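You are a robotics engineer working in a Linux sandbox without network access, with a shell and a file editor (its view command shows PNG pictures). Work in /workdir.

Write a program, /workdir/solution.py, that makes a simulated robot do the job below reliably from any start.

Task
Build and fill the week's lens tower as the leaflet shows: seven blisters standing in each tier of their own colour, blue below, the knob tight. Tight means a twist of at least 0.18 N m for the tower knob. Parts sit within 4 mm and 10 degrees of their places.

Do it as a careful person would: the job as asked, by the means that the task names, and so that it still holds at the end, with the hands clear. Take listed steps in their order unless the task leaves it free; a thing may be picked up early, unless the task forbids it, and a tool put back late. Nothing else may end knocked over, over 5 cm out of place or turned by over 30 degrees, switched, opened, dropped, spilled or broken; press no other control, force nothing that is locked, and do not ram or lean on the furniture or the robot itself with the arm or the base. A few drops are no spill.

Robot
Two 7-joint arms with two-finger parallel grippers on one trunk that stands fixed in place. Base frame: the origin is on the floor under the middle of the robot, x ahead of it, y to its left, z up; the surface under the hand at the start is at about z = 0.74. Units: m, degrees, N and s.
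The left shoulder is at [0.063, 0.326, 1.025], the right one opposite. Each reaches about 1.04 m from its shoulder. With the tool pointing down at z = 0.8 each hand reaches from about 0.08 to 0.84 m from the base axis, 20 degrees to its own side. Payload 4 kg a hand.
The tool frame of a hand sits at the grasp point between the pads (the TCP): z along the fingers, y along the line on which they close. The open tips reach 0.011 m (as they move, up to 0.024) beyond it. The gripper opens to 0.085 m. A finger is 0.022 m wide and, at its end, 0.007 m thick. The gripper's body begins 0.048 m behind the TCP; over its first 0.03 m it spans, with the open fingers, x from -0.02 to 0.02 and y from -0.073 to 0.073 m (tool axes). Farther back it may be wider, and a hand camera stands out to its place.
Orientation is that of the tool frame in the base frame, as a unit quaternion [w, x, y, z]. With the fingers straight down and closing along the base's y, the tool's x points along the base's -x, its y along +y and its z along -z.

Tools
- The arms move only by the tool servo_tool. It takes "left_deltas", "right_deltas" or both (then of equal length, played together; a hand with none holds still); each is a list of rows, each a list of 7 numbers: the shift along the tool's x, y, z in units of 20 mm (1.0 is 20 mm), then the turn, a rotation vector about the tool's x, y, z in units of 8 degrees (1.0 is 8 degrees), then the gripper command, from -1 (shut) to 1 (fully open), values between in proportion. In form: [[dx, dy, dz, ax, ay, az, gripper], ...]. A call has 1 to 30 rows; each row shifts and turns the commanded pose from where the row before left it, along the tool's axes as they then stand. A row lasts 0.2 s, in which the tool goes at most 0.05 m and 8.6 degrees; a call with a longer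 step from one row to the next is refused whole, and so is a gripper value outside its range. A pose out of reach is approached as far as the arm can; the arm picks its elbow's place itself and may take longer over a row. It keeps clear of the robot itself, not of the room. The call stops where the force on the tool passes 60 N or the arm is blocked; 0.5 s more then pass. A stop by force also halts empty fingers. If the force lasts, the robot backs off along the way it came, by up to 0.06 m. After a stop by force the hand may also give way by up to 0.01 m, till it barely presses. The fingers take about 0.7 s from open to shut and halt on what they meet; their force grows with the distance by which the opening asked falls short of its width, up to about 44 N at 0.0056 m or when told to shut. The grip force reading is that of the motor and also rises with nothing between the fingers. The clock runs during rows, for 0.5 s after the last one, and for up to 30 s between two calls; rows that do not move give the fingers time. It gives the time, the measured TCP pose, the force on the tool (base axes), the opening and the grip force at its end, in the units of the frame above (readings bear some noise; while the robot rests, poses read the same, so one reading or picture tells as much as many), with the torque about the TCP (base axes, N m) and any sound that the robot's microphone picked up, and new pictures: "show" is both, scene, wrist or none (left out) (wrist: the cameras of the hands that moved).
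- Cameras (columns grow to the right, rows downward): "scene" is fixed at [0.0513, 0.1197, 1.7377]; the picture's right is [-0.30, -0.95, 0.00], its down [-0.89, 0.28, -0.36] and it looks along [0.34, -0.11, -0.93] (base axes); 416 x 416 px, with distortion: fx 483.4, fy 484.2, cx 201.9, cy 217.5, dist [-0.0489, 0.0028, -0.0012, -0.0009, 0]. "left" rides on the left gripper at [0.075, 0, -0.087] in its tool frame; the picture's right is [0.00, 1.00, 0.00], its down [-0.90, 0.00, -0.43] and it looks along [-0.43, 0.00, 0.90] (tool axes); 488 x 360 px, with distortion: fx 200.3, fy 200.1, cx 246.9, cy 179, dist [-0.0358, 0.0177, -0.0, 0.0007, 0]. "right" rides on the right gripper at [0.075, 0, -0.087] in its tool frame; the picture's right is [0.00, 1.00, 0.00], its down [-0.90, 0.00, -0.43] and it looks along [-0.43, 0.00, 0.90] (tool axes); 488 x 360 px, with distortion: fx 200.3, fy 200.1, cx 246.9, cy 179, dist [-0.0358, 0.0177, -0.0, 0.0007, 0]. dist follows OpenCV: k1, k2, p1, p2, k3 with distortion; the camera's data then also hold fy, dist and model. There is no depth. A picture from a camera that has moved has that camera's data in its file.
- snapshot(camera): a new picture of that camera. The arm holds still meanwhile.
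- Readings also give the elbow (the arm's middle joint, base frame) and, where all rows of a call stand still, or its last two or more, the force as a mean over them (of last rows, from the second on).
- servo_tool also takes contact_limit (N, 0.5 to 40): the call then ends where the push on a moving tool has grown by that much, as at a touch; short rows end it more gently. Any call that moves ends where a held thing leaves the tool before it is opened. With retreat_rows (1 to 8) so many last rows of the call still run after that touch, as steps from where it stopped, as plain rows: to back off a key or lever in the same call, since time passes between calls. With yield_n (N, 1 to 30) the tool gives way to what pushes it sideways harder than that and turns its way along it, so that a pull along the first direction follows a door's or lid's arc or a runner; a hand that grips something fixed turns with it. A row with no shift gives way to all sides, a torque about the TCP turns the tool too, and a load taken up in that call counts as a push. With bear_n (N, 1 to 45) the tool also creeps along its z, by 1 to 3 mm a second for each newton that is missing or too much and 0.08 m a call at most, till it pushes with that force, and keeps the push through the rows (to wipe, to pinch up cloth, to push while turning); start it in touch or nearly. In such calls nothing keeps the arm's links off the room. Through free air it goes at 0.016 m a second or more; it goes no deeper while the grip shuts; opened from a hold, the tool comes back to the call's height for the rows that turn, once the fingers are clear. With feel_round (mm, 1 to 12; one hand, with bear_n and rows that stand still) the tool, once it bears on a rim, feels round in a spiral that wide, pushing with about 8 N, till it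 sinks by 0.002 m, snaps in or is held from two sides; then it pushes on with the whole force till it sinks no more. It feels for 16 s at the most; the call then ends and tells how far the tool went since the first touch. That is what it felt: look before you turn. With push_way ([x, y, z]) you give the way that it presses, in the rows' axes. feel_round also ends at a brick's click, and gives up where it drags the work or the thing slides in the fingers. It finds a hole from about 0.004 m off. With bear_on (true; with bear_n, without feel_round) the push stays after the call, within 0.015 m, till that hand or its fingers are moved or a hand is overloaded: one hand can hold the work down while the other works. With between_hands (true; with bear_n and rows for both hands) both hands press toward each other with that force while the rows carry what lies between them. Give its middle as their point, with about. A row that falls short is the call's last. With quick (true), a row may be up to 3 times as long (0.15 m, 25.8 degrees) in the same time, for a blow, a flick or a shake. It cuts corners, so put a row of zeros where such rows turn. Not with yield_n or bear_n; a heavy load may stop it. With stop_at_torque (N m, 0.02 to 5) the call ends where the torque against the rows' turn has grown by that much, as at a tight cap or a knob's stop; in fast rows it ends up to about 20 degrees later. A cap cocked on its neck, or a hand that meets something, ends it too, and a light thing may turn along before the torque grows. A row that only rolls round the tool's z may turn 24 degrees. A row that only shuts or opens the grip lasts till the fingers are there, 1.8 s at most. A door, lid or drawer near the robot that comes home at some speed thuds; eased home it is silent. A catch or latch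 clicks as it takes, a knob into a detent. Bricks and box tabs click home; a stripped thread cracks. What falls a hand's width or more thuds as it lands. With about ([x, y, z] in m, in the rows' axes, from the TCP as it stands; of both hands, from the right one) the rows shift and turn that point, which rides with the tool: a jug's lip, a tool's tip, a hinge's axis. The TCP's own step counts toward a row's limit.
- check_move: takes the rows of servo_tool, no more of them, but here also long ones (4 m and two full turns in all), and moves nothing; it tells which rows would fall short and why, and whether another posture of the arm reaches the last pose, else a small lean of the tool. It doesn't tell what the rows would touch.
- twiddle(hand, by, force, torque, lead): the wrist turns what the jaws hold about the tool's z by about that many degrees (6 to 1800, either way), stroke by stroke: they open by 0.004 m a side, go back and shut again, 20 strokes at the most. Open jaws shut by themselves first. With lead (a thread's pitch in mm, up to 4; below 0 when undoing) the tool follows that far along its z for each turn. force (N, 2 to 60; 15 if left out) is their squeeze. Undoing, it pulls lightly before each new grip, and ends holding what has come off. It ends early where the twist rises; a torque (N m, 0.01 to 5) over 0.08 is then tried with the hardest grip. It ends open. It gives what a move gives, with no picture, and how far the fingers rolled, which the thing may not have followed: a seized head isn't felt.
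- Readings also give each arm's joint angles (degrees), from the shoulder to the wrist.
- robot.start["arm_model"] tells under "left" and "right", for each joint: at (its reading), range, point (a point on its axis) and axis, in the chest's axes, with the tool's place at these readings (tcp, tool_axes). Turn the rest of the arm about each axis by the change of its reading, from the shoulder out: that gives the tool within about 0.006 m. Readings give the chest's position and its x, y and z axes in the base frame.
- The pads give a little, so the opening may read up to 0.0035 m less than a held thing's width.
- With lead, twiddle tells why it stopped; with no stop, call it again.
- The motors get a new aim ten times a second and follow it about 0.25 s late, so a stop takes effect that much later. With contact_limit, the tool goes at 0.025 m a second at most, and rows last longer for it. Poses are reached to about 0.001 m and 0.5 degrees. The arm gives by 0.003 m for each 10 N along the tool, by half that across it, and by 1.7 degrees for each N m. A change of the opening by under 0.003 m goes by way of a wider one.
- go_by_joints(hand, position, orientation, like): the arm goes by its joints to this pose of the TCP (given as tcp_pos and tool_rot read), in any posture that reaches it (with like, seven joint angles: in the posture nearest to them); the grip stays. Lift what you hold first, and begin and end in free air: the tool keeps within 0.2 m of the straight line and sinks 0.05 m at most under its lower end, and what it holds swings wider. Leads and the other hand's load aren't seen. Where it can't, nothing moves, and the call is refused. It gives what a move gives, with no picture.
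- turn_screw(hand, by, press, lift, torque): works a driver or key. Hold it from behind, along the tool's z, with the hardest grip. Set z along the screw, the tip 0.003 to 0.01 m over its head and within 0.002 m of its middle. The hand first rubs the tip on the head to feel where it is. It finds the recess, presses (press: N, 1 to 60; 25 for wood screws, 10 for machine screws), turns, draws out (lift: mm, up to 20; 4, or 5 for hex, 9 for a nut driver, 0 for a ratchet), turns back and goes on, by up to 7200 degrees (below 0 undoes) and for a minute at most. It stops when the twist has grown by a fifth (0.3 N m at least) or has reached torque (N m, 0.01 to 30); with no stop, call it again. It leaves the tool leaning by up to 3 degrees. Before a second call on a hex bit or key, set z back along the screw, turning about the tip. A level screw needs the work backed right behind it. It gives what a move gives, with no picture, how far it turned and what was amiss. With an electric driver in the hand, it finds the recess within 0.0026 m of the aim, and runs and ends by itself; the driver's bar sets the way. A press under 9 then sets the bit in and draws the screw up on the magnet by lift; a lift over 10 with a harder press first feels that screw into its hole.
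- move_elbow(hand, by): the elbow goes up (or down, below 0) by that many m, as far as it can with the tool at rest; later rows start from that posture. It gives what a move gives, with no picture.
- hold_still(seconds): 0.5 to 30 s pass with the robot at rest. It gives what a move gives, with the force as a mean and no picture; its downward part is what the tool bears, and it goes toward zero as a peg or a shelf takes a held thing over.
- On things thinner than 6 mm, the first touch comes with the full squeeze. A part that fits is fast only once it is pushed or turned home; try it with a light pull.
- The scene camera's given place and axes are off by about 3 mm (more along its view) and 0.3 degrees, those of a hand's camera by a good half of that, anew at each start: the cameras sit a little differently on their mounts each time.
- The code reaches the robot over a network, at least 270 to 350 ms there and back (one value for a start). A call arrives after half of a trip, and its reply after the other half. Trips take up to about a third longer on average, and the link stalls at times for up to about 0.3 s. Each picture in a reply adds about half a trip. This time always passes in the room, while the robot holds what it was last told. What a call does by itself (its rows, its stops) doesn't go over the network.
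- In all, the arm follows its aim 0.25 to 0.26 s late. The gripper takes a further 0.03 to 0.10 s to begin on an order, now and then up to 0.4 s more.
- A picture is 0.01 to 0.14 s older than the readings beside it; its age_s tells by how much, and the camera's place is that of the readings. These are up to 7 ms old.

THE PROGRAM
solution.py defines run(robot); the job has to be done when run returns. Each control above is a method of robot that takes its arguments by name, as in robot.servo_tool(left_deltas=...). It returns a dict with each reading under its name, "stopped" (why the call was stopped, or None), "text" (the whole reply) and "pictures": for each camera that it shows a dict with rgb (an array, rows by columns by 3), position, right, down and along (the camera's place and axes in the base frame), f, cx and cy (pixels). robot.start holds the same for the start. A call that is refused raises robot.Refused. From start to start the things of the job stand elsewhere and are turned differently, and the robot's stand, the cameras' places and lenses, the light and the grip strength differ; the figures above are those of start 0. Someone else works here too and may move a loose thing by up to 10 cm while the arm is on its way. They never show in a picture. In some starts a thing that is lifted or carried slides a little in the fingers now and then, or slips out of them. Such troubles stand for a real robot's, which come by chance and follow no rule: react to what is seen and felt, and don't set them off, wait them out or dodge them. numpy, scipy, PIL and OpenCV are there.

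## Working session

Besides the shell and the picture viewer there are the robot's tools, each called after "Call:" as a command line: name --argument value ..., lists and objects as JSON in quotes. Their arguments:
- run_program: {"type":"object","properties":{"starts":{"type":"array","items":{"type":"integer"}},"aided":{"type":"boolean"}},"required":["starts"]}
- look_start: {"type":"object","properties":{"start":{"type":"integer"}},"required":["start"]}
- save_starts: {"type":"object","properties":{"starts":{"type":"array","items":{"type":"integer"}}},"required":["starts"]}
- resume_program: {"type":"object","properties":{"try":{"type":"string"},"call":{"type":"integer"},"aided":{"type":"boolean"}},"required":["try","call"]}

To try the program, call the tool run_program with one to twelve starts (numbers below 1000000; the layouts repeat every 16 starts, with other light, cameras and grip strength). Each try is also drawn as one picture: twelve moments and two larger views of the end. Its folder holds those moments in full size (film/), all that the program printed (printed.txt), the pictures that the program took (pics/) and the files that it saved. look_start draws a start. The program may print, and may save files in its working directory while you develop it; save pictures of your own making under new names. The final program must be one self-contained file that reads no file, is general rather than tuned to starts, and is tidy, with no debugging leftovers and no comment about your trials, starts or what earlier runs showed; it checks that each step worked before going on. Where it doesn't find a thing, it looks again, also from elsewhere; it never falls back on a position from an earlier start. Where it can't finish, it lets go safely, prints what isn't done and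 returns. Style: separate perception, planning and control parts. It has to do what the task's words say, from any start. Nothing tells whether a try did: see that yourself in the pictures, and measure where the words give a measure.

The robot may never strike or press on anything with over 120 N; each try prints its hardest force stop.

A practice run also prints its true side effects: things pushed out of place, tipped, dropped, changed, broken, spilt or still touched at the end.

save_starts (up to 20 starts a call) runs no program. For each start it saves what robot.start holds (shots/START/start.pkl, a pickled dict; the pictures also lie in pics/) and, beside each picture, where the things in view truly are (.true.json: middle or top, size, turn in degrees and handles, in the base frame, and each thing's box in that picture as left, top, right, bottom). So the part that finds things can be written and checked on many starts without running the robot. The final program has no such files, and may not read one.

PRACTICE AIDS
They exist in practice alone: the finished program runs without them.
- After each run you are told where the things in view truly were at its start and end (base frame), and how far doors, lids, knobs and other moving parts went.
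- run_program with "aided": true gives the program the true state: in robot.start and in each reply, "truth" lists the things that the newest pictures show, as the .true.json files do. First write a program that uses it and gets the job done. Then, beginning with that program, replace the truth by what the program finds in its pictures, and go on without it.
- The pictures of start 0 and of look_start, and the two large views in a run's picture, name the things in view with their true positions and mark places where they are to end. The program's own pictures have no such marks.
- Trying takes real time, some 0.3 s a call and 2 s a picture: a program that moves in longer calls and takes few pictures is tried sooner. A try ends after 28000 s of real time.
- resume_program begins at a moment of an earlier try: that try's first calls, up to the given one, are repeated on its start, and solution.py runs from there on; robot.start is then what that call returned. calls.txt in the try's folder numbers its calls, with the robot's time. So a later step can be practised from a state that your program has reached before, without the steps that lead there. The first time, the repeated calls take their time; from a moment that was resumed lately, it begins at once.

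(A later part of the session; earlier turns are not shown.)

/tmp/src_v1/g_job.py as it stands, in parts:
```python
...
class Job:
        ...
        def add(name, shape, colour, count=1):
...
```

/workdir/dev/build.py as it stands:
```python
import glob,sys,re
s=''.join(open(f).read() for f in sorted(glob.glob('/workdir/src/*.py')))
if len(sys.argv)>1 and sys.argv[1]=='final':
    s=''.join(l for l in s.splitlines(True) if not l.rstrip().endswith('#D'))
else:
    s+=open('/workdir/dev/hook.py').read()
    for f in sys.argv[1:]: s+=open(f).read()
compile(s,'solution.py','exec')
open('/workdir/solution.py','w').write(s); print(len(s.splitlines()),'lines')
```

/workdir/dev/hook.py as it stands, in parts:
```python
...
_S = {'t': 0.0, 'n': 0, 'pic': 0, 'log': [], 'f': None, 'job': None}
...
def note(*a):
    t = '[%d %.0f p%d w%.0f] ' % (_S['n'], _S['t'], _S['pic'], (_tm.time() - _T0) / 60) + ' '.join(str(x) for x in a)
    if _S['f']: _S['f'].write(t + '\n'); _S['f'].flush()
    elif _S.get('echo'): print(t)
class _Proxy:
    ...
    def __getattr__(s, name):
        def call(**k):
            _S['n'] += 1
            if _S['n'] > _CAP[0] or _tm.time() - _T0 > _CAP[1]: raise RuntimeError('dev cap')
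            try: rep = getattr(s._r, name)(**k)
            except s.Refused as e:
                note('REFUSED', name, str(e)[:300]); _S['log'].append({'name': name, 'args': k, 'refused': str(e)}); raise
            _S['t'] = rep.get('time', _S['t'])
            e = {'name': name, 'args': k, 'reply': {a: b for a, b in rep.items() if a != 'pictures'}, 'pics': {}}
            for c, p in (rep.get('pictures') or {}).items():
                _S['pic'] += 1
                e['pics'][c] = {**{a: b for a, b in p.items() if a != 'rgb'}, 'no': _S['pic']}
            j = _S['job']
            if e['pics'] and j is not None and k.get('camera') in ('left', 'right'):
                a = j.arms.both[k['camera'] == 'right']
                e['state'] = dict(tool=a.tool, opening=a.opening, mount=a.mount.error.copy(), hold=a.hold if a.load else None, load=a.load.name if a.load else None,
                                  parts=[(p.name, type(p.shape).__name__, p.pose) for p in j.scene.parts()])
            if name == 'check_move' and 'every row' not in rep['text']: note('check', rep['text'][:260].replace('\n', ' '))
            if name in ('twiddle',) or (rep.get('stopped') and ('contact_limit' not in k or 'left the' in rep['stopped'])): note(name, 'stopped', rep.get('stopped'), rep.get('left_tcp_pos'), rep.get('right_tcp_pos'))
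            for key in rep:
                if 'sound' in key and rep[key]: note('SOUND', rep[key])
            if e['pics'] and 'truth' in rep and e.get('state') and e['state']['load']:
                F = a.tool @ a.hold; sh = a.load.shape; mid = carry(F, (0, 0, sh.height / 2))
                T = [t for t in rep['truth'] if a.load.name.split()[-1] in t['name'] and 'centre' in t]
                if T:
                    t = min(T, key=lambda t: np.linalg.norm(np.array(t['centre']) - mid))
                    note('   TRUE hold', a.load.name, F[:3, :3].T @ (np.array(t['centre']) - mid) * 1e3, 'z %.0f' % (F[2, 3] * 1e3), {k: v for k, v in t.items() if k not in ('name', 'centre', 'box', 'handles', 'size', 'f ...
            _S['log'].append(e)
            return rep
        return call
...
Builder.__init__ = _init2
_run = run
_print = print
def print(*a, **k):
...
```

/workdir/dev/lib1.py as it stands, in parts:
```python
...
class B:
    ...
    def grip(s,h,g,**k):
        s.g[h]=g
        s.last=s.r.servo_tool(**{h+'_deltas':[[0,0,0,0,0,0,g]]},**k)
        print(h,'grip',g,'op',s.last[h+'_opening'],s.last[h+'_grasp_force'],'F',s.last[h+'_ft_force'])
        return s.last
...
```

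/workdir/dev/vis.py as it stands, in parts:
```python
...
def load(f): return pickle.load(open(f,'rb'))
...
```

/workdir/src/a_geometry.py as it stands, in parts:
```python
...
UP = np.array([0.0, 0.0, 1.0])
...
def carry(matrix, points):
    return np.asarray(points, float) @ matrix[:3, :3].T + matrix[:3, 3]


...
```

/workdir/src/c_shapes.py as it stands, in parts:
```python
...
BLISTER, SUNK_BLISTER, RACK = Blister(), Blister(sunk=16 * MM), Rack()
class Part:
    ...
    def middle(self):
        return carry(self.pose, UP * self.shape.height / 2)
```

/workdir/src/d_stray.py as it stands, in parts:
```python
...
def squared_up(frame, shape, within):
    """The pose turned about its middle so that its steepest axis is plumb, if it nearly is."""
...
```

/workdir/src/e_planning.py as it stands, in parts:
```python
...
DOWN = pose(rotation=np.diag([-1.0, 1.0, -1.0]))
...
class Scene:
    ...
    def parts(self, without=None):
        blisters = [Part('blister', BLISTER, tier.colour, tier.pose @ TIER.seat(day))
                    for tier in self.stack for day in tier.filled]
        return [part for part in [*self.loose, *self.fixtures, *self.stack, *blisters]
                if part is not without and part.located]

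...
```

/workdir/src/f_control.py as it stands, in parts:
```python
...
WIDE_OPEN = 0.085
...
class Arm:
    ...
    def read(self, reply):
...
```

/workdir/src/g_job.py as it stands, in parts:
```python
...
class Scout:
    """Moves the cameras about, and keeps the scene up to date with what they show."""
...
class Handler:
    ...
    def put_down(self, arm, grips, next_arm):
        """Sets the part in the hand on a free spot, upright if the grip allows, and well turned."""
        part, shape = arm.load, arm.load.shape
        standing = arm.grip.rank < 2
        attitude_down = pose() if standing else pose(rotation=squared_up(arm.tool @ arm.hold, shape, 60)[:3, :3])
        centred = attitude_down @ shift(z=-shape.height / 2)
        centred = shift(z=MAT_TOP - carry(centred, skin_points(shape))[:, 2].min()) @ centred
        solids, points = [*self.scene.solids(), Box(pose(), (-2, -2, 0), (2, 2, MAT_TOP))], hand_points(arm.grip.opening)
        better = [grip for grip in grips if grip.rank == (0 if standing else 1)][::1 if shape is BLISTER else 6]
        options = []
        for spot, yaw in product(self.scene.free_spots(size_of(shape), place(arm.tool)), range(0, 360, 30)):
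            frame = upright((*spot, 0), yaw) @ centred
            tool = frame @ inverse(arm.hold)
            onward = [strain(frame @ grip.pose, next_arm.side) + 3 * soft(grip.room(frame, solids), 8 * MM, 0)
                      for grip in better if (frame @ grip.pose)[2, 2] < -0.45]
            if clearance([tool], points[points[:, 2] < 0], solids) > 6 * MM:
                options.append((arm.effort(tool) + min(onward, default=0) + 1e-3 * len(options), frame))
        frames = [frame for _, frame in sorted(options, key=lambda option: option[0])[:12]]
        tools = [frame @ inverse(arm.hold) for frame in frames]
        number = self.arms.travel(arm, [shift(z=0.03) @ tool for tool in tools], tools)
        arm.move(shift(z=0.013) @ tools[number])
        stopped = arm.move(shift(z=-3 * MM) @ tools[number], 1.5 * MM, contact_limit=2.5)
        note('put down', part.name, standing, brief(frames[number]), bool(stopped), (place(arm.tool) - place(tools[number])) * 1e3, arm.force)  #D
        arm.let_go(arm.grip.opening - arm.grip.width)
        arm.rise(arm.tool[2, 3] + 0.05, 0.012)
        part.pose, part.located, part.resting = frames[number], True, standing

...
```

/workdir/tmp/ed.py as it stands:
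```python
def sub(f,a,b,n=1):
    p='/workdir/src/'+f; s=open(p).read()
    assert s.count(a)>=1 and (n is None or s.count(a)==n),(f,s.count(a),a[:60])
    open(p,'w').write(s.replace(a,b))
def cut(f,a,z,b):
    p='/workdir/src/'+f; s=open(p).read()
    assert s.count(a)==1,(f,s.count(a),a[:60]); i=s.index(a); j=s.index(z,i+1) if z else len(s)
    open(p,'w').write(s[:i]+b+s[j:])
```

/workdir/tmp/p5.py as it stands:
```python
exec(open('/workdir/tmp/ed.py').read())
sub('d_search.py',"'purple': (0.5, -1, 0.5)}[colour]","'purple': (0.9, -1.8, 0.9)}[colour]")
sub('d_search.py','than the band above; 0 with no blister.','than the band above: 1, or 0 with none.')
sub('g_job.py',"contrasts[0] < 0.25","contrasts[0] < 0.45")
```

```bash
cd /workdir; cat > tmp/p6.py <<'E'
exec(open('/workdir/tmp/ed.py').read())
sub('g_job.py',"squared_up(arm.tool @ arm.hold, shape, 60)","squared_up(DOWN @ arm.hold, shape, 60)")
s=open('/workdir/dev/hook.py').read()
s=s.replace("            try: rep = getattr(s._r, name)(**k)","            k = _S.get('tamper', lambda n, k: k)(name, k)\n            try: rep = getattr(s._r, name)(**k)")
s=s.replace("            _S['log'].append(e)\n","            if e['pics'] and 'truth' in rep: _S.setdefault('truths', []).append(rep['truth'])\n            _S['log'].append(e)\n")
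s=s.replace("_run = run\n","""_identify = Scout.identify
def _identify2(self, part, views, spot):
    found = _identify(self, part, views, spot)
    known = [p.middle() for p in self.scene.parts(without=part) if p.shape is part.shape]
    words = {'lid': 'cover', 'spacer': 'ring'}.get(part.name, part.name).split(); seen = []
    for T in _S.get('truths', [])[-len(views):]:
        for t in T:
            if all(w in t['name'] for w in words) and 'centre' in t and all(np.linalg.norm(np.array(t['centre']) - k) > 0.008 for k in known + seen):
                c = np.array(t['centre']); seen.append(c)
                note('   TRUE lies', c * 1e3, 'yaw', t.get('yaw'), 'tilt', t.get('tilt'), 'err', found and (carry(found[0], UP * part.shape.height / 2) - c) * 1e3)
    return found
Scout.identify = _identify2
_run = run
""")
open('/workdir/dev/hook.py','w').write(s)
E
python tmp/p6.py; cat > dev/drop.py <<'E'

# development: lets parts fall at random rows of their first carry
_P = {'blister': 0.65, 'other': 0.4}
_D = {'done': set(), 'left': None, 'part': None, 'rng': None}
def _tamper(name, k):
    j = _S['job']
    if name != 'servo_tool' or j is None: return k
    a = next((a for a in j.arms.both if a.load and a.name + '_deltas' in k), None)
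    if a is None: _D['left'] = None; return k
    if _D['rng'] is None: _D['rng'] = np.random.default_rng(int(abs(a.robot.start['left_tcp_pos'][0]) * 1e4 + a.robot.start['left_joint angles'][0] * 10) % 99991 + _SEED)
    if id(a.load) not in _D['done']:
        _D['done'].add(id(a.load)); _D.setdefault('keep', []).append(a.load)
        _D['left'] = int(_D['rng'].integers(2, 19)) if _D['rng'].random() < _P['blister' if a.load.shape is BLISTER else 'other'] else None
    rows = [list(r) for r in k[a.name + '_deltas']]
    if _D['left'] is None or 'contact_limit' in k or rows[0][6] > -1: return k
    if _D['left'] >= len(rows): _D['left'] -= len(rows); return k
    n, _D['left'] = _D['left'], None
    rows = (rows + [[0.0] * 6 + [-1.0]] * 6)[:min(n + 6, 30)]
    for r in rows[n:n + 3]: r[6] = 2 * (a.grip.width + 0.008) / WIDE_OPEN - 1
    rows[-1][:6] = [0.0] * 6
    note('DROP', a.load.name, 'row', n)
    return {a.name + '_deltas': rows}
_S['tamper'] = _tamper; _SEED = 0; _CAP[:] = [1500, 2400]
E
python dev/build.py dev/drop.py
```

```text
2276 lines
```

Call:
run_program --starts '[1,2,3,5,6,7,10,12,13,15]' --aided true

```text
start 1: the program ran to its end; ended at 1325 s after 693 calls; force stops 0; side effects: none; picture: runs/024_start1/film.png
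truly, at the start (base frame, m): tower foot middle [0.471, 0.05, 0.829], turned -90.0 degrees; blue tier middle [0.496, 0.218, 0.765], turned -90.0 degrees; spacer ring middle [0.531, 0.33, 0.761], turned -90.0 degrees; blue lens blister middle [0.376, 0.165, 0.775], turned 0.0 degrees; blue lens blister middle [0.376, 0.217, 0.775], turned 0.0 degrees; blue lens blister middle [0.376, 0.269, 0.775], turned 0.0 degrees; blue lens blister middle [0.376, 0.321, 0.775], turned 0.0 degrees; blue lens blister middle [0.296, 0.191, 0.775], turned 0.0 degrees; blue lens blister middle [0.296, 0.243, 0.775], turned 0.0 degrees; blue lens blister middle [0.296, 0.295, 0.775], turned 0.0 degrees; purple tier middle [0.474, -0.131, 0.765], turned -95.0 degrees; spacer ring middle [0.473, -0.261, 0.761], turned -20.0 degrees; purple lens blister middle [0.376, -0.065, 0.775], turned 180.0 degrees; purple lens blister middle [0.376, -0.117, 0.775], turned 180.0 degrees; purple lens blister middle [0.376, -0.169, 0.775], turned 180.0 degrees; purple lens blister middle [0.376, -0.221, 0.775], turned 180.0 degrees
truly, at the end (base frame, m): tower foot middle [0.471, 0.05, 0.829], turned -90.0 degrees; blue tier middle [0.471, 0.049, 0.781], turned -90.0 degrees; spacer ring middle [0.531, 0.33, 0.761], turned -90.0 degrees; blue lens blister middle [0.507, 0.032, 0.791], turned -26.0 degrees; blue lens blister middle [0.48, 0.011, 0.791], turned -77.0 degrees; blue lens blister middle [0.446, 0.018, 0.791], turned -129.0 degrees; blue lens blister middle [0.43, 0.049, 0.791], turned 180.0 degrees; blue lens blister middle [0.445, 0.081, 0.791], turned 128.0 degrees; blue lens blister middle [0.48, 0.088, 0.791], turned 77.0 degrees; blue lens blister middle [0.506, 0.066, 0.791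], turned 26.0 degrees; purple tier middle [0.475, -0.109, 0.765], turned 36.0 degrees; spacer ring middle [0.471, 0.05, 0.811], turned -15.0 degrees; purple lens blister middle [0.376, -0.065, 0.775], turned 180.0 degrees; purple lens blister middle [0.376, -0.117, 0.775], turned 180.0 degrees; purple lens blister middle [0.376, -0.169, 0.775], turned 180.0 degrees; purple lens blister middle [0.376, -0.221, 0.775], turned 180.0 degrees
the blue tier slipped out of the left hand
the blue blister slipped out of the left hand
the blue blister slipped out of the left hand
the purple tier slipped out of the right hand
the purple tier could not be picked up
the purple tier could not be picked up
 call
    if _S['n'] > _CAP[0] or _tm.time() - _T0 > _CAP[1]: raise RuntimeError('dev cap')
                                                        ^^^^^^^^^^^^^^^^^^^^^^^^^^^^^
RuntimeError: dev cap

start 2: the program ran to its end; ended at 1514 s after 746 calls; force stops 0; side effects: none; picture: runs/024_start2/film.png
truly, at the start (base frame, m): tower foot middle [0.531, 0.0, 0.829], turned -90.0 degrees; blue tier middle [0.567, 0.184, 0.765], turned 94.0 degrees; spacer ring middle [0.59, 0.28, 0.761], turned -90.0 degrees; blue lens blister middle [0.435, 0.115, 0.775], turned 0.0 degrees; blue lens blister middle [0.435, 0.167, 0.775], turned 0.0 degrees; blue lens blister middle [0.435, 0.219, 0.775], turned 0.0 degrees; blue lens blister middle [0.435, 0.271, 0.775], turned 0.0 degrees; blue lens blister middle [0.355, 0.141, 0.775], turned 0.0 degrees; blue lens blister middle [0.355, 0.193, 0.775], turned 0.0 degrees; blue lens blister middle [0.355, 0.245, 0.775], turned 0.0 degrees; purple tier middle [0.596, -0.36, 0.762], turned -107.0 degrees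; spacer ring middle [0.399, -0.333, 0.757], turned 56.0 degrees; purple lens blister middle [0.436, -0.115, 0.775], turned -180.0 degrees; purple lens blister middle [0.436, -0.167, 0.775], turned -180.0 degrees; purple lens blister middle [0.436, -0.219, 0.775], turned -180.0 degrees; purple lens blister middle [0.436, -0.271, 0.775], turned -180.0 degrees
truly, at the end (base frame, m): tower foot middle [0.531, 0.0, 0.829], turned -90.0 degrees; blue tier middle [0.53, 0.0, 0.781], turned 64.0 degrees; blue lens blister middle [0.566, -0.017, 0.791], turned -26.0 degrees; blue lens blister middle [0.435, 0.167, 0.775], turned 0.0 degrees; blue lens blister middle [0.539, -0.039, 0.791], turned -78.0 degrees; blue lens blister middle [0.505, -0.031, 0.791], turned -129.0 degrees; blue lens blister middle [0.49, 0.0, 0.791], turned -180.0 degrees; blue lens blister middle [0.505, 0.032, 0.791], turned 129.0 degrees; blue lens blister middle [0.539, 0.039, 0.791], turned 77.0 degrees; purple tier middle [0.596, -0.36, 0.762], turned -107.0 degrees; spacer ring middle [0.399, -0.333, 0.757], turned 56.0 degrees; purple lens blister middle [0.436, -0.115, 0.775], turned -180.0 degrees; purple lens blister middle [0.436, -0.167, 0.775], turned -180.0 degrees; purple lens blister middle [0.436, -0.219, 0.775], turned -180.0 degrees; purple lens blister middle [0.436, -0.271, 0.775], turned -180.0 degrees; purple lens blister middle [0.356, -0.141, 0.775], turned -180.0 degrees
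the blue blister slipped out of the left hand
the blue blister is nowhere to be seen
the blue blister slipped out of the left hand
the blue blister is nowhere to be seen
 call
    if _S['n'] > _CAP[0] or _tm.time() - _T0 > _CAP[1]: raise RuntimeError('dev cap')
                                                        ^^^^^^^^^^^^^^^^^^^^^^^^^^^^^
RuntimeError: dev cap

start 3: the program ran to its end; ended at 1505 s after 596 calls; force stops 0; side effects: none; picture: runs/024_start3/film.png
truly, at the start (base frame, m): tower foot middle [0.471, 0.0, 0.829], turned -90.0 degrees; blue tier middle [0.518, 0.165, 0.765], turned 83.0 degrees; spacer ring middle [0.462, 0.297, 0.761], turned -177.0 degrees; blue lens blister middle [0.376, 0.115, 0.775], turned 0.0 degrees; blue lens blister middle [0.376, 0.167, 0.775], turned 0.0 degrees; blue lens blister middle [0.376, 0.219, 0.775], turned 0.0 degrees; blue lens blister middle [0.376, 0.271, 0.775], turned 0.0 degrees; blue lens blister middle [0.296, 0.141, 0.775], turned 0.0 degrees; blue lens blister middle [0.296, 0.193, 0.775], turned 0.0 degrees; blue lens blister middle [0.296, 0.245, 0.775], turned 0.0 degrees; purple tier middle [0.496, -0.168, 0.765], turned -90.0 degrees; spacer ring middle [0.25, -0.307, 0.761], turned 158.0 degrees; purple lens blister middle [0.376, -0.115, 0.775], turned -180.0 degrees; purple lens blister middle [0.376, -0.167, 0.775], turned -180.0 degrees; purple lens blister middle [0.376, -0.219, 0.775], turned -180.0 degrees; purple lens blister middle [0.376, -0.271, 0.775], turned -180.0 degrees
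truly, at the end (base frame, m): tower foot middle [0.471, 0.0, 0.829], turned -90.0 degrees; blue tier middle [0.491, 0.098, 0.766], turned -90.0 degrees; spacer ring middle [0.462, 0.297, 0.761], turned -177.0 degrees; blue lens blister middle [0.376, 0.115, 0.775], turned 0.0 degrees; blue lens blister middle [0.376, 0.167, 0.775], turned 0.0 degrees; blue lens blister middle [0.376, 0.219, 0.775], turned 0.0 degrees; blue lens blister middle [0.376, 0.271, 0.775], turned 0.0 degrees; blue lens blister middle [0.296, 0.141, 0.775], turned 0.0 degrees; blue lens blister middle [0.296, 0.193, 0.775], turned 0.0 degrees; blue lens blister middle [0.296, 0.245, 0.775], turned 0.0 degrees; purple tier middle [0.496, -0.168, 0.765], turned -90.0 degrees; spacer ring middle [0.25, -0.307, 0.761], turned 158.0 degrees; purple lens blister middle [0.376, -0.115, 0.775], turned -180.0 degrees; purple lens blister middle [0.376, -0.167, 0.775], turned -180.0 degrees; purple lens blister middle [0.376, -0.219, 0.775], turned -180.0 degrees; purple lens blister middle [0.376, -0.271, 0.775], turned -180.0 degrees
the blue tier slipped out of the left hand
the blue tier could not be picked up
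the blue tier could not be picked up
the blue tier could not be picked up
 call
    if _S['n'] > _CAP[0] or _tm.time() - _T0 > _CAP[1]: raise RuntimeError('dev cap')
                                                        ^^^^^^^^^^^^^^^^^^^^^^^^^^^^^
RuntimeError: dev cap

start 5: the program ran to its end; ended at 1444 s after 810 calls; force stops 0; side effects: none; picture: runs/024_start5/film.png
truly, at the start (base frame, m): tower foot middle [0.521, 0.0, 0.829], turned -90.0 degrees; blue tier middle [0.546, 0.168, 0.765], turned -90.0 degrees; spacer ring middle [0.51, 0.279, 0.761], turned -122.0 degrees; blue lens blister middle [0.426, 0.115, 0.775], turned 0.0 degrees; blue lens blister middle [0.426, 0.167, 0.775], turned 0.0 degrees; blue lens blister middle [0.426, 0.219, 0.775], turned 0.0 degrees; blue lens blister middle [0.426, 0.271, 0.775], turned 0.0 degrees; blue lens blister middle [0.346, 0.141, 0.775], turned 0.0 degrees; blue lens blister middle [0.346, 0.193, 0.775], turned 0.0 degrees; blue lens blister middle [0.346, 0.245, 0.775], turned 0.0 degrees; purple tier middle [0.548, -0.25, 0.765], turned -90.0 degrees; spacer ring middle [0.423, -0.35, 0.753], turned -97.0 degrees; purple lens blister middle [0.426, -0.115, 0.775], turned -180.0 degrees; purple lens blister middle [0.426, -0.167, 0.775], turned -180.0 degrees; purple lens blister middle [0.426, -0.219, 0.775], turned -180.0 degrees; purple lens blister middle [0.426, -0.271, 0.775], turned -180.0 degrees
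truly, at the end (base frame, m): tower foot middle [0.521, 0.0, 0.829], turned -90.0 degrees; blue tier middle [0.521, 0.0, 0.781], turned -89.0 degrees; spacer ring middle [0.51, 0.279, 0.761], turned -122.0 degrees; blue lens blister middle [0.556, -0.004, 0.788], turned 169.0 degrees; blue lens blister middle [0.556, 0.161, 0.771], turned -30.0 degrees; blue lens blister middle [0.507, 0.131, 0.771], turned -30.0 degrees; blue lens blister middle [0.509, 0.206, 0.771], turned -30.0 degrees; blue lens blister middle [0.568, 0.101, 0.771], turned -30.0 degrees; blue lens blister middle [0.374, 0.071, 0.771], turned -30.0 degrees; blue lens blister middle [0.34, 0.245, 0.778], turned 0.0 degrees; purple tier middle [0.548, -0.25, 0.765], turned -90.0 degrees; spacer ring middle [0.423, -0.35, 0.753], turned -97.0 degrees; purple lens blister middle [0.426, -0.271, 0.775], turned -180.0 degrees; dust cover middle [0.342, -0.019, 0.756], turned 102.0 degrees; tower knob middle [0.303, -0.306, 0.758], turned 46.0 degrees; brown work board middle [0.456, 0.0, 0.752], turned -90.0 degrees
the blue tier slipped out of the left hand
the blue blister slipped out of the left hand
the blue blister is nowhere to be seen
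the blue blister does not go into its slot
the blue blister slipped out of the left hand
the blue blister does not go into its slot
the blue blister does not go into its slot
the blue blister does not go into its slot
the blue blister slipped out of the left hand
the blue blister does not go into its slot
the blue blister slipped out of the left hand
 call
    if _S['n'] > _CAP[0] or _tm.time() - _T0 > _CAP[1]: raise RuntimeError('dev cap')
                                                        ^^^^^^^^^^^^^^^^^^^^^^^^^^^^^
RuntimeError: dev cap

start 6: the program ran to its end; ended at 1413 s after 743 calls; force stops 0; side effects: none; picture: runs/024_start6/film.png
truly, at the start (base frame, m): tower foot middle [0.471, 0.05, 0.829], turned -90.0 degrees; blue tier middle [0.496, 0.267, 0.765], turned -74.0 degrees; spacer ring middle [0.305, 0.331, 0.761], turned 19.0 degrees; blue lens blister middle [0.376, 0.165, 0.775], turned 0.0 degrees; blue lens blister middle [0.376, 0.217, 0.775], turned 0.0 degrees; blue lens blister middle [0.376, 0.269, 0.775], turned 0.0 degrees; blue lens blister middle [0.376, 0.321, 0.775], turned 0.0 degrees; blue lens blister middle [0.296, 0.191, 0.775], turned 0.0 degrees; blue lens blister middle [0.296, 0.243, 0.775], turned 0.0 degrees; blue lens blister middle [0.296, 0.295, 0.775], turned 0.0 degrees; purple tier middle [0.496, -0.118, 0.765], turned -90.0 degrees; spacer ring middle [0.56, -0.264, 0.761], turned 96.0 degrees; purple lens blister middle [0.376, -0.065, 0.775], turned 180.0 degrees; purple lens blister middle [0.376, -0.117, 0.775], turned 180.0 degrees; purple lens blister middle [0.376, -0.169, 0.775], turned 180.0 degrees; purple lens blister middle [0.376, -0.221, 0.775], turned 180.0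 degrees
truly, at the end (base frame, m): tower foot middle [0.471, 0.05, 0.829], turned -90.0 degrees; blue tier middle [0.471, 0.05, 0.781], turned -89.0 degrees; spacer ring middle [0.305, 0.331, 0.761], turned 19.0 degrees; blue lens blister middle [0.507, 0.034, 0.791], turned -25.0 degrees; blue lens blister middle [0.481, 0.012, 0.791], turned -76.0 degrees; blue lens blister middle [0.447, 0.018, 0.791], turned -128.0 degrees; blue lens blister middle [0.431, 0.05, 0.791], turned -179.0 degrees; blue lens blister middle [0.445, 0.08, 0.791], turned 130.0 degrees; blue lens blister middle [0.479, 0.089, 0.791], turned 78.0 degrees; blue lens blister middle [0.507, 0.069, 0.791], turned 27.0 degrees; purple tier middle [0.496, -0.118, 0.765], turned -90.0 degrees; purple lens blister middle [0.376, -0.065, 0.775], turned 180.0 degrees; purple lens blister middle [0.376, -0.117, 0.775], turned 180.0 degrees; purple lens blister middle [0.376, -0.169, 0.775], turned 180.0 degrees; purple lens blister middle [0.376, -0.221, 0.775], turned 180.0 degrees; purple lens blister middle [0.296, -0.091, 0.775], turned 180.0 degrees
the blue blister slipped out of the left hand
the blue blister slipped out of the left hand
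the blue blister slipped out of the left hand
the blue blister slipped out of the left hand
the spacer slipped out of the right hand
the right arm finds no way
 call
    if _S['n'] > _CAP[0] or _tm.time() - _T0 > _CAP[1]: raise RuntimeError('dev cap')
                                                        ^^^^^^^^^^^^^^^^^^^^^^^^^^^^^
RuntimeError: dev cap

start 7: the program ran to its end; ended at 837 s after 409 calls; force stops 0; side effects: none; picture: runs/024_start7/film.png
truly, at the start (base frame, m): tower foot middle [0.471, 0.05, 0.829], turned -90.0 degrees; blue tier middle [0.511, 0.227, 0.765], turned -70.0 degrees; spacer ring middle [0.484, 0.343, 0.761], turned 141.0 degrees; blue lens blister middle [0.376, 0.165, 0.775], turned 0.0 degrees; blue lens blister middle [0.376, 0.217, 0.775], turned 0.0 degrees; blue lens blister middle [0.376, 0.269, 0.775], turned 0.0 degrees; blue lens blister middle [0.376, 0.321, 0.775], turned 0.0 degrees; blue lens blister middle [0.296, 0.191, 0.775], turned 0.0 degrees; blue lens blister middle [0.296, 0.243, 0.775], turned 0.0 degrees; blue lens blister middle [0.296, 0.295, 0.775], turned 0.0 degrees; purple tier middle [0.496, -0.118, 0.765], turned -90.0 degrees; spacer ring middle [0.268, -0.282, 0.757], turned -19.0 degrees; purple lens blister middle [0.376, -0.065, 0.775], turned 180.0 degrees; purple lens blister middle [0.376, -0.117, 0.775], turned 180.0 degrees; purple lens blister middle [0.376, -0.169, 0.775], turned 180.0 degrees; purple lens blister middle [0.376, -0.221, 0.775], turned 180.0 degrees
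truly, at the end (base frame, m): tower foot middle [0.471, 0.05, 0.829], turned -90.0 degrees; blue tier middle [0.471, 0.051, 0.781], turned -90.0 degrees; spacer ring middle [0.484, 0.343, 0.761], turned 141.0 degrees; blue lens blister middle [0.563, 0.031, 0.771], turned -23.0 degrees; blue lens blister middle [0.508, 0.033, 0.791], turned -25.0 degrees; blue lens blister middle [0.48, 0.012, 0.791], turned -77.0 degrees; blue lens blister middle [0.511, 0.204, 0.771], turned -60.0 degrees; blue lens blister middle [0.296, 0.191, 0.775], turned 0.0 degrees; blue lens blister middle [0.296, 0.243, 0.775], turned 0.0 degrees; blue lens blister middle [0.296, 0.295, 0.775], turned 0.0 degrees; purple tier middle [0.496, -0.118, 0.765], turned -90.0 degrees; spacer ring middle [0.268, -0.282, 0.757], turned -19.0 degrees; purple lens blister middle [0.376, -0.065, 0.775], turned -180.0 degrees; purple lens blister middle [0.376, -0.117, 0.775], turned -180.0 degrees; purple lens blister middle [0.376, -0.169, 0.775], turned -180.0 degrees; purple lens blister middle [0.296, -0.091, 0.775], turned -180.0 degrees
the blue blister slipped out of the left hand
the blue blister is nowhere to be seen
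the blue blister slipped out of the left hand
the blue blister slipped out of the left hand
Stopped: it found no way there; nothing moved. Not done: the blue blisters, the first spacer, the purple tier, the purple blisters, the second spacer, the lid, the knob.

start 10: the program ran to its end; ended at 1494 s after 793 calls; force stops 0; side effects: none; picture: runs/024_start10/film.png
truly, at the start (base frame, m): tower foot middle [0.471, 0.05, 0.829], turned -90.0 degrees; blue tier middle [0.483, 0.236, 0.765], turned -84.0 degrees; spacer ring middle [0.549, 0.34, 0.761], turned -63.0 degrees; blue lens blister middle [0.376, 0.165, 0.775], turned 0.0 degrees; blue lens blister middle [0.376, 0.217, 0.775], turned 0.0 degrees; blue lens blister middle [0.376, 0.269, 0.775], turned 0.0 degrees; blue lens blister middle [0.376, 0.321, 0.775], turned 0.0 degrees; blue lens blister middle [0.296, 0.191, 0.775], turned 0.0 degrees; blue lens blister middle [0.296, 0.243, 0.775], turned 0.0 degrees; blue lens blister middle [0.296, 0.295, 0.775], turned 0.0 degrees; purple tier middle [0.496, -0.118, 0.765], turned -90.0 degrees; spacer ring middle [0.518, -0.375, 0.753], turned -81.0 degrees; purple lens blister middle [0.376, -0.065, 0.775], turned 180.0 degrees; purple lens blister middle [0.376, -0.117, 0.775], turned 180.0 degrees; purple lens blister middle [0.376, -0.169, 0.775], turned 180.0 degrees; purple lens blister middle [0.376, -0.221, 0.775], turned 180.0 degrees
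truly, at the end (base frame, m): tower foot middle [0.471, 0.05, 0.829], turned -90.0 degrees; blue tier middle [0.471, 0.051, 0.781], turned -91.0 degrees; spacer ring middle [0.549, 0.34, 0.761], turned -63.0 degrees; blue lens blister middle [0.507, 0.033, 0.791], turned -27.0 degrees; blue lens blister middle [0.477, 0.22, 0.771], turned -30.0 degrees; blue lens blister middle [0.48, 0.011, 0.791], turned -78.0 degrees; blue lens blister middle [0.446, 0.019, 0.791], turned -130.0 degrees; blue lens blister middle [0.432, 0.051, 0.791], turned 180.0 degrees; blue lens blister middle [0.446, 0.082, 0.791], turned 128.0 degrees; blue lens blister middle [0.48, 0.09, 0.791], turned 76.0 degrees; purple tier middle [0.496, -0.118, 0.765], turned -90.0 degrees; spacer ring middle [0.518, -0.375, 0.753], turned -81.0 degrees; purple lens blister middle [0.376, -0.065, 0.775], turned -180.0 degrees; purple lens blister middle [0.376, -0.117, 0.775], turned -180.0 degrees; purple lens blister middle [0.376, -0.169, 0.775], turned -180.0 degrees; purple lens blister middle [0.376, -0.221, 0.775], turned -180.0 degrees
the blue tier slipped out of the left hand
the blue tier slipped out of the left hand
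the blue blister slipped out of the left hand
the blue blister slipped out of the left hand
the blue blister could not be picked up
the blue blister slipped out of the left hand
the blue blister slipped out of the left hand
the blue blister slipped out of the left hand
the blue blister slipped out of the left hand
 call
    if _S['n'] > _CAP[0] or _tm.time() - _T0 > _CAP[1]: raise RuntimeError('dev cap')
                                                        ^^^^^^^^^^^^^^^^^^^^^^^^^^^^^
RuntimeError: dev cap

start 12: the program ran to its end; ended at 1489 s after 764 calls; force stops 1, the hardest at 60 N; side effects: week spacer1 is still touched; picture: runs/024_start12/film.png
truly, at the start (base frame, m): tower foot middle [0.521, 0.05, 0.829], turned -90.0 degrees; blue tier middle [0.555, 0.216, 0.765], turned -63.0 degrees; spacer ring middle [0.305, 0.331, 0.761], turned 99.0 degrees; blue lens blister middle [0.426, 0.165, 0.775], turned 0.0 degrees; blue lens blister middle [0.426, 0.217, 0.775], turned 0.0 degrees; blue lens blister middle [0.426, 0.269, 0.775], turned 0.0 degrees; blue lens blister middle [0.426, 0.321, 0.775], turned 0.0 degrees; blue lens blister middle [0.346, 0.191, 0.775], turned 0.0 degrees; blue lens blister middle [0.346, 0.243, 0.775], turned 0.0 degrees; blue lens blister middle [0.346, 0.295, 0.775], turned 0.0 degrees; purple tier middle [0.546, -0.118, 0.765], turned -90.0 degrees; spacer ring middle [0.301, -0.219, 0.761], turned -166.0 degrees; purple lens blister middle [0.426, -0.065, 0.775], turned -180.0 degrees; purple lens blister middle [0.426, -0.117, 0.775], turned -180.0 degrees; purple lens blister middle [0.426, -0.169, 0.775], turned -180.0 degrees; purple lens blister middle [0.426, -0.221, 0.775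], turned -180.0 degrees
truly, at the end (base frame, m): tower foot middle [0.521, 0.05, 0.829], turned -90.0 degrees; blue tier middle [0.521, 0.05, 0.781], turned -87.0 degrees; spacer ring middle [0.305, 0.331, 0.761], turned 99.0 degrees; blue lens blister middle [0.558, 0.035, 0.791], turned -22.0 degrees; blue lens blister middle [0.532, 0.011, 0.791], turned -74.0 degrees; blue lens blister middle [0.557, 0.069, 0.791], turned 29.0 degrees; blue lens blister middle [0.498, 0.018, 0.791], turned -127.0 degrees; blue lens blister middle [0.481, 0.048, 0.791], turned -177.0 degrees; blue lens blister middle [0.494, 0.08, 0.791], turned 132.0 degrees; blue lens blister middle [0.528, 0.09, 0.791], turned 80.0 degrees; purple tier middle [0.546, -0.118, 0.765], turned -90.0 degrees; spacer ring middle [0.521, 0.05, 0.843], turned -87.0 degrees; purple lens blister middle [0.426, -0.065, 0.775], turned -180.0 degrees; purple lens blister middle [0.426, -0.117, 0.775], turned -180.0 degrees; purple lens blister middle [0.426, -0.169, 0.775], turned -180.0 degrees; purple lens blister middle [0.426, -0.221, 0.775], turned -180.0 degrees
the blue blister slipped out of the left hand
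the blue blister slipped out of the left hand
the blue blister slipped out of the left hand
the blue blister is nowhere to be seen
the blue blister slipped out of the left hand
the blue blister slipped out of the left hand
the blue blister slipped out of the right hand
 call
    if _S['n'] > _CAP[0] or _tm.time() - _T0 > _CAP[1]: raise RuntimeError('dev cap')
                                                        ^^^^^^^^^^^^^^^^^^^^^^^^^^^^^
RuntimeError: dev cap

start 13: the program ran to its end; ended at 1399 s after 746 calls; force stops 0; side effects: week purple4 is still touched; picture: runs/024_start13/film.png
truly, at the start (base frame, m): tower foot middle [0.521, 0.05, 0.829], turned -90.0 degrees; blue tier middle [0.56, 0.227, 0.765], turned -5.0 degrees; spacer ring middle [0.494, 0.322, 0.761], turned 15.0 degrees; blue lens blister middle [0.426, 0.165, 0.775], turned 0.0 degrees; blue lens blister middle [0.426, 0.217, 0.775], turned 0.0 degrees; blue lens blister middle [0.426, 0.269, 0.775], turned 0.0 degrees; blue lens blister middle [0.426, 0.321, 0.775], turned 0.0 degrees; blue lens blister middle [0.346, 0.191, 0.775], turned 0.0 degrees; blue lens blister middle [0.346, 0.243, 0.775], turned 0.0 degrees; blue lens blister middle [0.346, 0.295, 0.775], turned 0.0 degrees; purple tier middle [0.546, -0.118, 0.765], turned -90.0 degrees; spacer ring middle [0.517, -0.227, 0.761], turned 24.0 degrees; purple lens blister middle [0.426, -0.065, 0.775], turned -180.0 degrees; purple lens blister middle [0.426, -0.117, 0.775], turned -180.0 degrees; purple lens blister middle [0.426, -0.169, 0.775], turned -180.0 degrees; purple lens blister middle [0.426, -0.221, 0.775], turned -180.0 degrees
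truly, at the end (base frame, m): tower foot middle [0.521, 0.05, 0.829], turned -90.0 degrees; blue tier middle [0.521, 0.05, 0.781], turned -41.0 degrees; spacer ring middle [0.494, 0.322, 0.761], turned 15.0 degrees; blue lens blister middle [0.481, 0.053, 0.791], turned 178.0 degrees; blue lens blister middle [0.498, 0.083, 0.791], turned 126.0 degrees; blue lens blister middle [0.532, 0.089, 0.791], turned 74.0 degrees; blue lens blister middle [0.558, 0.067, 0.791], turned 23.0 degrees; purple tier middle [0.521, 0.051, 0.841], turned -91.0 degrees; purple lens blister middle [0.557, 0.033, 0.851], turned -27.0 degrees; purple lens blister middle [0.482, 0.052, 0.851], turned 180.0 degrees; purple lens blister middle [0.444, 0.108, 0.837], turned 131.0 degrees; purple lens blister middle [0.346, -0.143, 0.775], turned -180.0 degrees; purple lens blister middle [0.346, -0.195, 0.775], turned -180.0 degrees; dust cover middle [0.341, 0.042, 0.756], turned -57.0 degrees; tower knob middle [0.608, -0.297, 0.75], turned -128.0 degrees; brown work board middle [0.456, 0.05, 0.752], turned -90.0 degrees
the blue tier slipped out of the left hand
the blue blister slipped out of the left hand
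the blue blister slipped out of the left hand
the blue blister slipped out of the left hand
the blue blister slipped out of the left hand
the blue blister slipped out of the left hand
the purple tier slipped out of the right hand
the purple blister slipped out of the right hand
the purple blister slipped out of the right hand
the purple blister slipped out of the right hand
 call
    if _S['n'] > _CAP[0] or _tm.time() - _T0 > _CAP[1]: raise RuntimeError('dev cap')
                                                        ^^^^^^^^^^^^^^^^^^^^^^^^^^^^^
RuntimeError: dev cap

start 15: the program ran to its end; ended at 1504 s after 740 calls; force stops 0; side effects: none; picture: runs/024_start15/film.png
truly, at the start (base frame, m): tower foot middle [0.471, 0.1, 0.829], turned -90.0 degrees; blue tier middle [0.496, 0.268, 0.765], turned -90.0 degrees; spacer ring middle [0.483, 0.374, 0.761], turned -21.0 degrees; blue lens blister middle [0.376, 0.215, 0.775], turned 0.0 degrees; blue lens blister middle [0.376, 0.267, 0.775], turned 0.0 degrees; blue lens blister middle [0.376, 0.319, 0.775], turned 0.0 degrees; blue lens blister middle [0.376, 0.371, 0.775], turned 0.0 degrees; blue lens blister middle [0.296, 0.241, 0.775], turned 0.0 degrees; blue lens blister middle [0.296, 0.293, 0.775], turned 0.0 degrees; blue lens blister middle [0.296, 0.345, 0.775], turned 0.0 degrees; purple tier middle [0.496, -0.068, 0.765], turned -90.0 degrees; spacer ring middle [0.555, -0.179, 0.761], turned -7.0 degrees; purple lens blister middle [0.376, -0.015, 0.775], turned 180.0 degrees; purple lens blister middle [0.376, -0.067, 0.775], turned 180.0 degrees; purple lens blister middle [0.376, -0.119, 0.775], turned 180.0 degrees; purple lens blister middle [0.376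, -0.171, 0.775], turned 180.0 degrees
truly, at the end (base frame, m): tower foot middle [0.471, 0.1, 0.829], turned -90.0 degrees; blue tier middle [0.471, 0.1, 0.781], turned -91.0 degrees; spacer ring middle [0.483, 0.374, 0.761], turned -21.0 degrees; blue lens blister middle [0.562, 0.074, 0.771], turned -26.0 degrees; blue lens blister middle [0.507, 0.082, 0.791], turned -27.0 degrees; blue lens blister middle [0.479, 0.06, 0.791], turned -78.0 degrees; blue lens blister middle [0.446, 0.069, 0.791], turned -130.0 degrees; blue lens blister middle [0.432, 0.101, 0.791], turned 179.0 degrees; blue lens blister middle [0.447, 0.132, 0.791], turned 127.0 degrees; blue lens blister middle [0.481, 0.138, 0.791], turned 76.0 degrees; purple tier middle [0.496, -0.068, 0.765], turned -90.0 degrees; spacer ring middle [0.555, -0.179, 0.761], turned -7.0 degrees; purple lens blister middle [0.376, -0.015, 0.775], turned 180.0 degrees; purple lens blister middle [0.376, -0.067, 0.775], turned 180.0 degrees; purple lens blister middle [0.376, -0.119, 0.775], turned 180.0 degrees; purple lens blister middle [0.376, -0.171, 0.775], turned 180.0 degrees
the blue tier slipped out of the left hand
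the blue blister slipped out of the left hand
the blue blister is nowhere to be seen
the blue blister slipped out of the left hand
the blue blister slipped out of the left hand
the blue blister slipped out of the left hand
the blue blister slipped out of the left hand
the blue blister is nowhere to be seen
 call
    if _S['n'] > _CAP[0] or _tm.time() - _T0 > _CAP[1]: raise RuntimeError('dev cap')
                                                        ^^^^^^^^^^^^^^^^^^^^^^^^^^^^^
RuntimeError: dev cap
```

```bash
cd /workdir; ls; wc -l src/*; ls runs | tail -30; cat dev/build.py; cat dev/drop.py; cat tmp/n.sh tmp/ed.py
```

```text
dev
pics
runs
shots
solution.py
src
start0
tmp
   185 src/a_geometry.py
   271 src/b_views.py
   247 src/c_shapes.py
   205 src/d_search.py
   181 src/d_stray.py
   259 src/e_planning.py
   212 src/f_control.py
   621 src/g_job.py
  2181 total
014_start9
015_start0
015_start2
016_start2
017_start2
018_start2
019_start2
020_start2
021_start0
021_start11
021_start4
021_start8
022_start0
022_start11
022_start4
022_start8
023_start0
023_start4
023_start8
023_start9
024_start1
024_start10
024_start12
024_start13
024_start15
024_start2
024_start3
024_start5
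024_start6
024_start7
import glob,sys,re
s=''.join(open(f).read() for f in sorted(glob.glob('/workdir/src/*.py')))
if len(sys.argv)>1 and sys.argv[1]=='final':
    s=''.join(l for l in s.splitlines(True) if not l.rstrip().endswith('#D'))
else:
    s+=open('/workdir/dev/hook.py').read()
    for f in sys.argv[1:]: s+=open(f).read()
compile(s,'solution.py','exec')
open('/workdir/solution.py','w').write(s); print(len(s.splitlines()),'lines')

# development: lets parts fall at random rows of their first carry
_P = {'blister': 0.65, 'other': 0.4}
_D = {'done': set(), 'left': None, 'part': None, 'rng': None}
def _tamper(name, k):
    j = _S['job']
    if name != 'servo_tool' or j is None: return k
    a = next((a for a in j.arms.both if a.load and a.name + '_deltas' in k), None)
    if a is None: _D['left'] = None; return k
    if _D['rng'] is None: _D['rng'] = np.random.default_rng(int(abs(a.robot.start['left_tcp_pos'][0]) * 1e4 + a.robot.start['left_joint angles'][0] * 10) % 99991 + _SEED)
    if id(a.load) not in _D['done']:
        _D['done'].add(id(a.load)); _D.setdefault('keep', []).append(a.load)
        _D['left'] = int(_D['rng'].integers(2, 19)) if _D['rng'].random() < _P['blister' if a.load.shape is BLISTER else 'other'] else None
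    rows = [list(r) for r in k[a.name + '_deltas']]
    if _D['left'] is None or 'contact_limit' in k or rows[0][6] > -1: return k
    if _D['left'] >= len(rows): _D['left'] -= len(rows); return k
    n, _D['left'] = _D['left'], None
    rows = (rows + [[0.0] * 6 + [-1.0]] * 6)[:min(n + 6, 30)]
    for r in rows[n:n + 3]: r[6] = 2 * (a.grip.width + 0.008) / WIDE_OPEN - 1
    rows[-1][:6] = [0.0] * 6
    note('DROP', a.load.name, 'row', n)
    return {a.name + '_deltas': rows}
_S['tamper'] = _tamper; _SEED = 0; _CAP[:] = [1500, 2400]
#!/bin/bash
# n.sh run pattern [width]
grep -v "blister?\|recognise\| lean [0-9]* gap" /workdir/runs/$1/notes.txt | grep -e "$2" | cut -c1-${3:-150}
def sub(f,a,b,n=1):
    p='/workdir/src/'+f; s=open(p).read()
    assert s.count(a)>=1 and (n is None or s.count(a)==n),(f,s.count(a),a[:60])
    open(p,'w').write(s.replace(a,b))
def cut(f,a,z,b):
    p='/workdir/src/'+f; s=open(p).read()
    assert s.count(a)==1,(f,s.count(a),a[:60]); i=s.index(a); j=s.index(z,i+1) if z else len(s)
    open(p,'w').write(s[:i]+b+s[j:])
```

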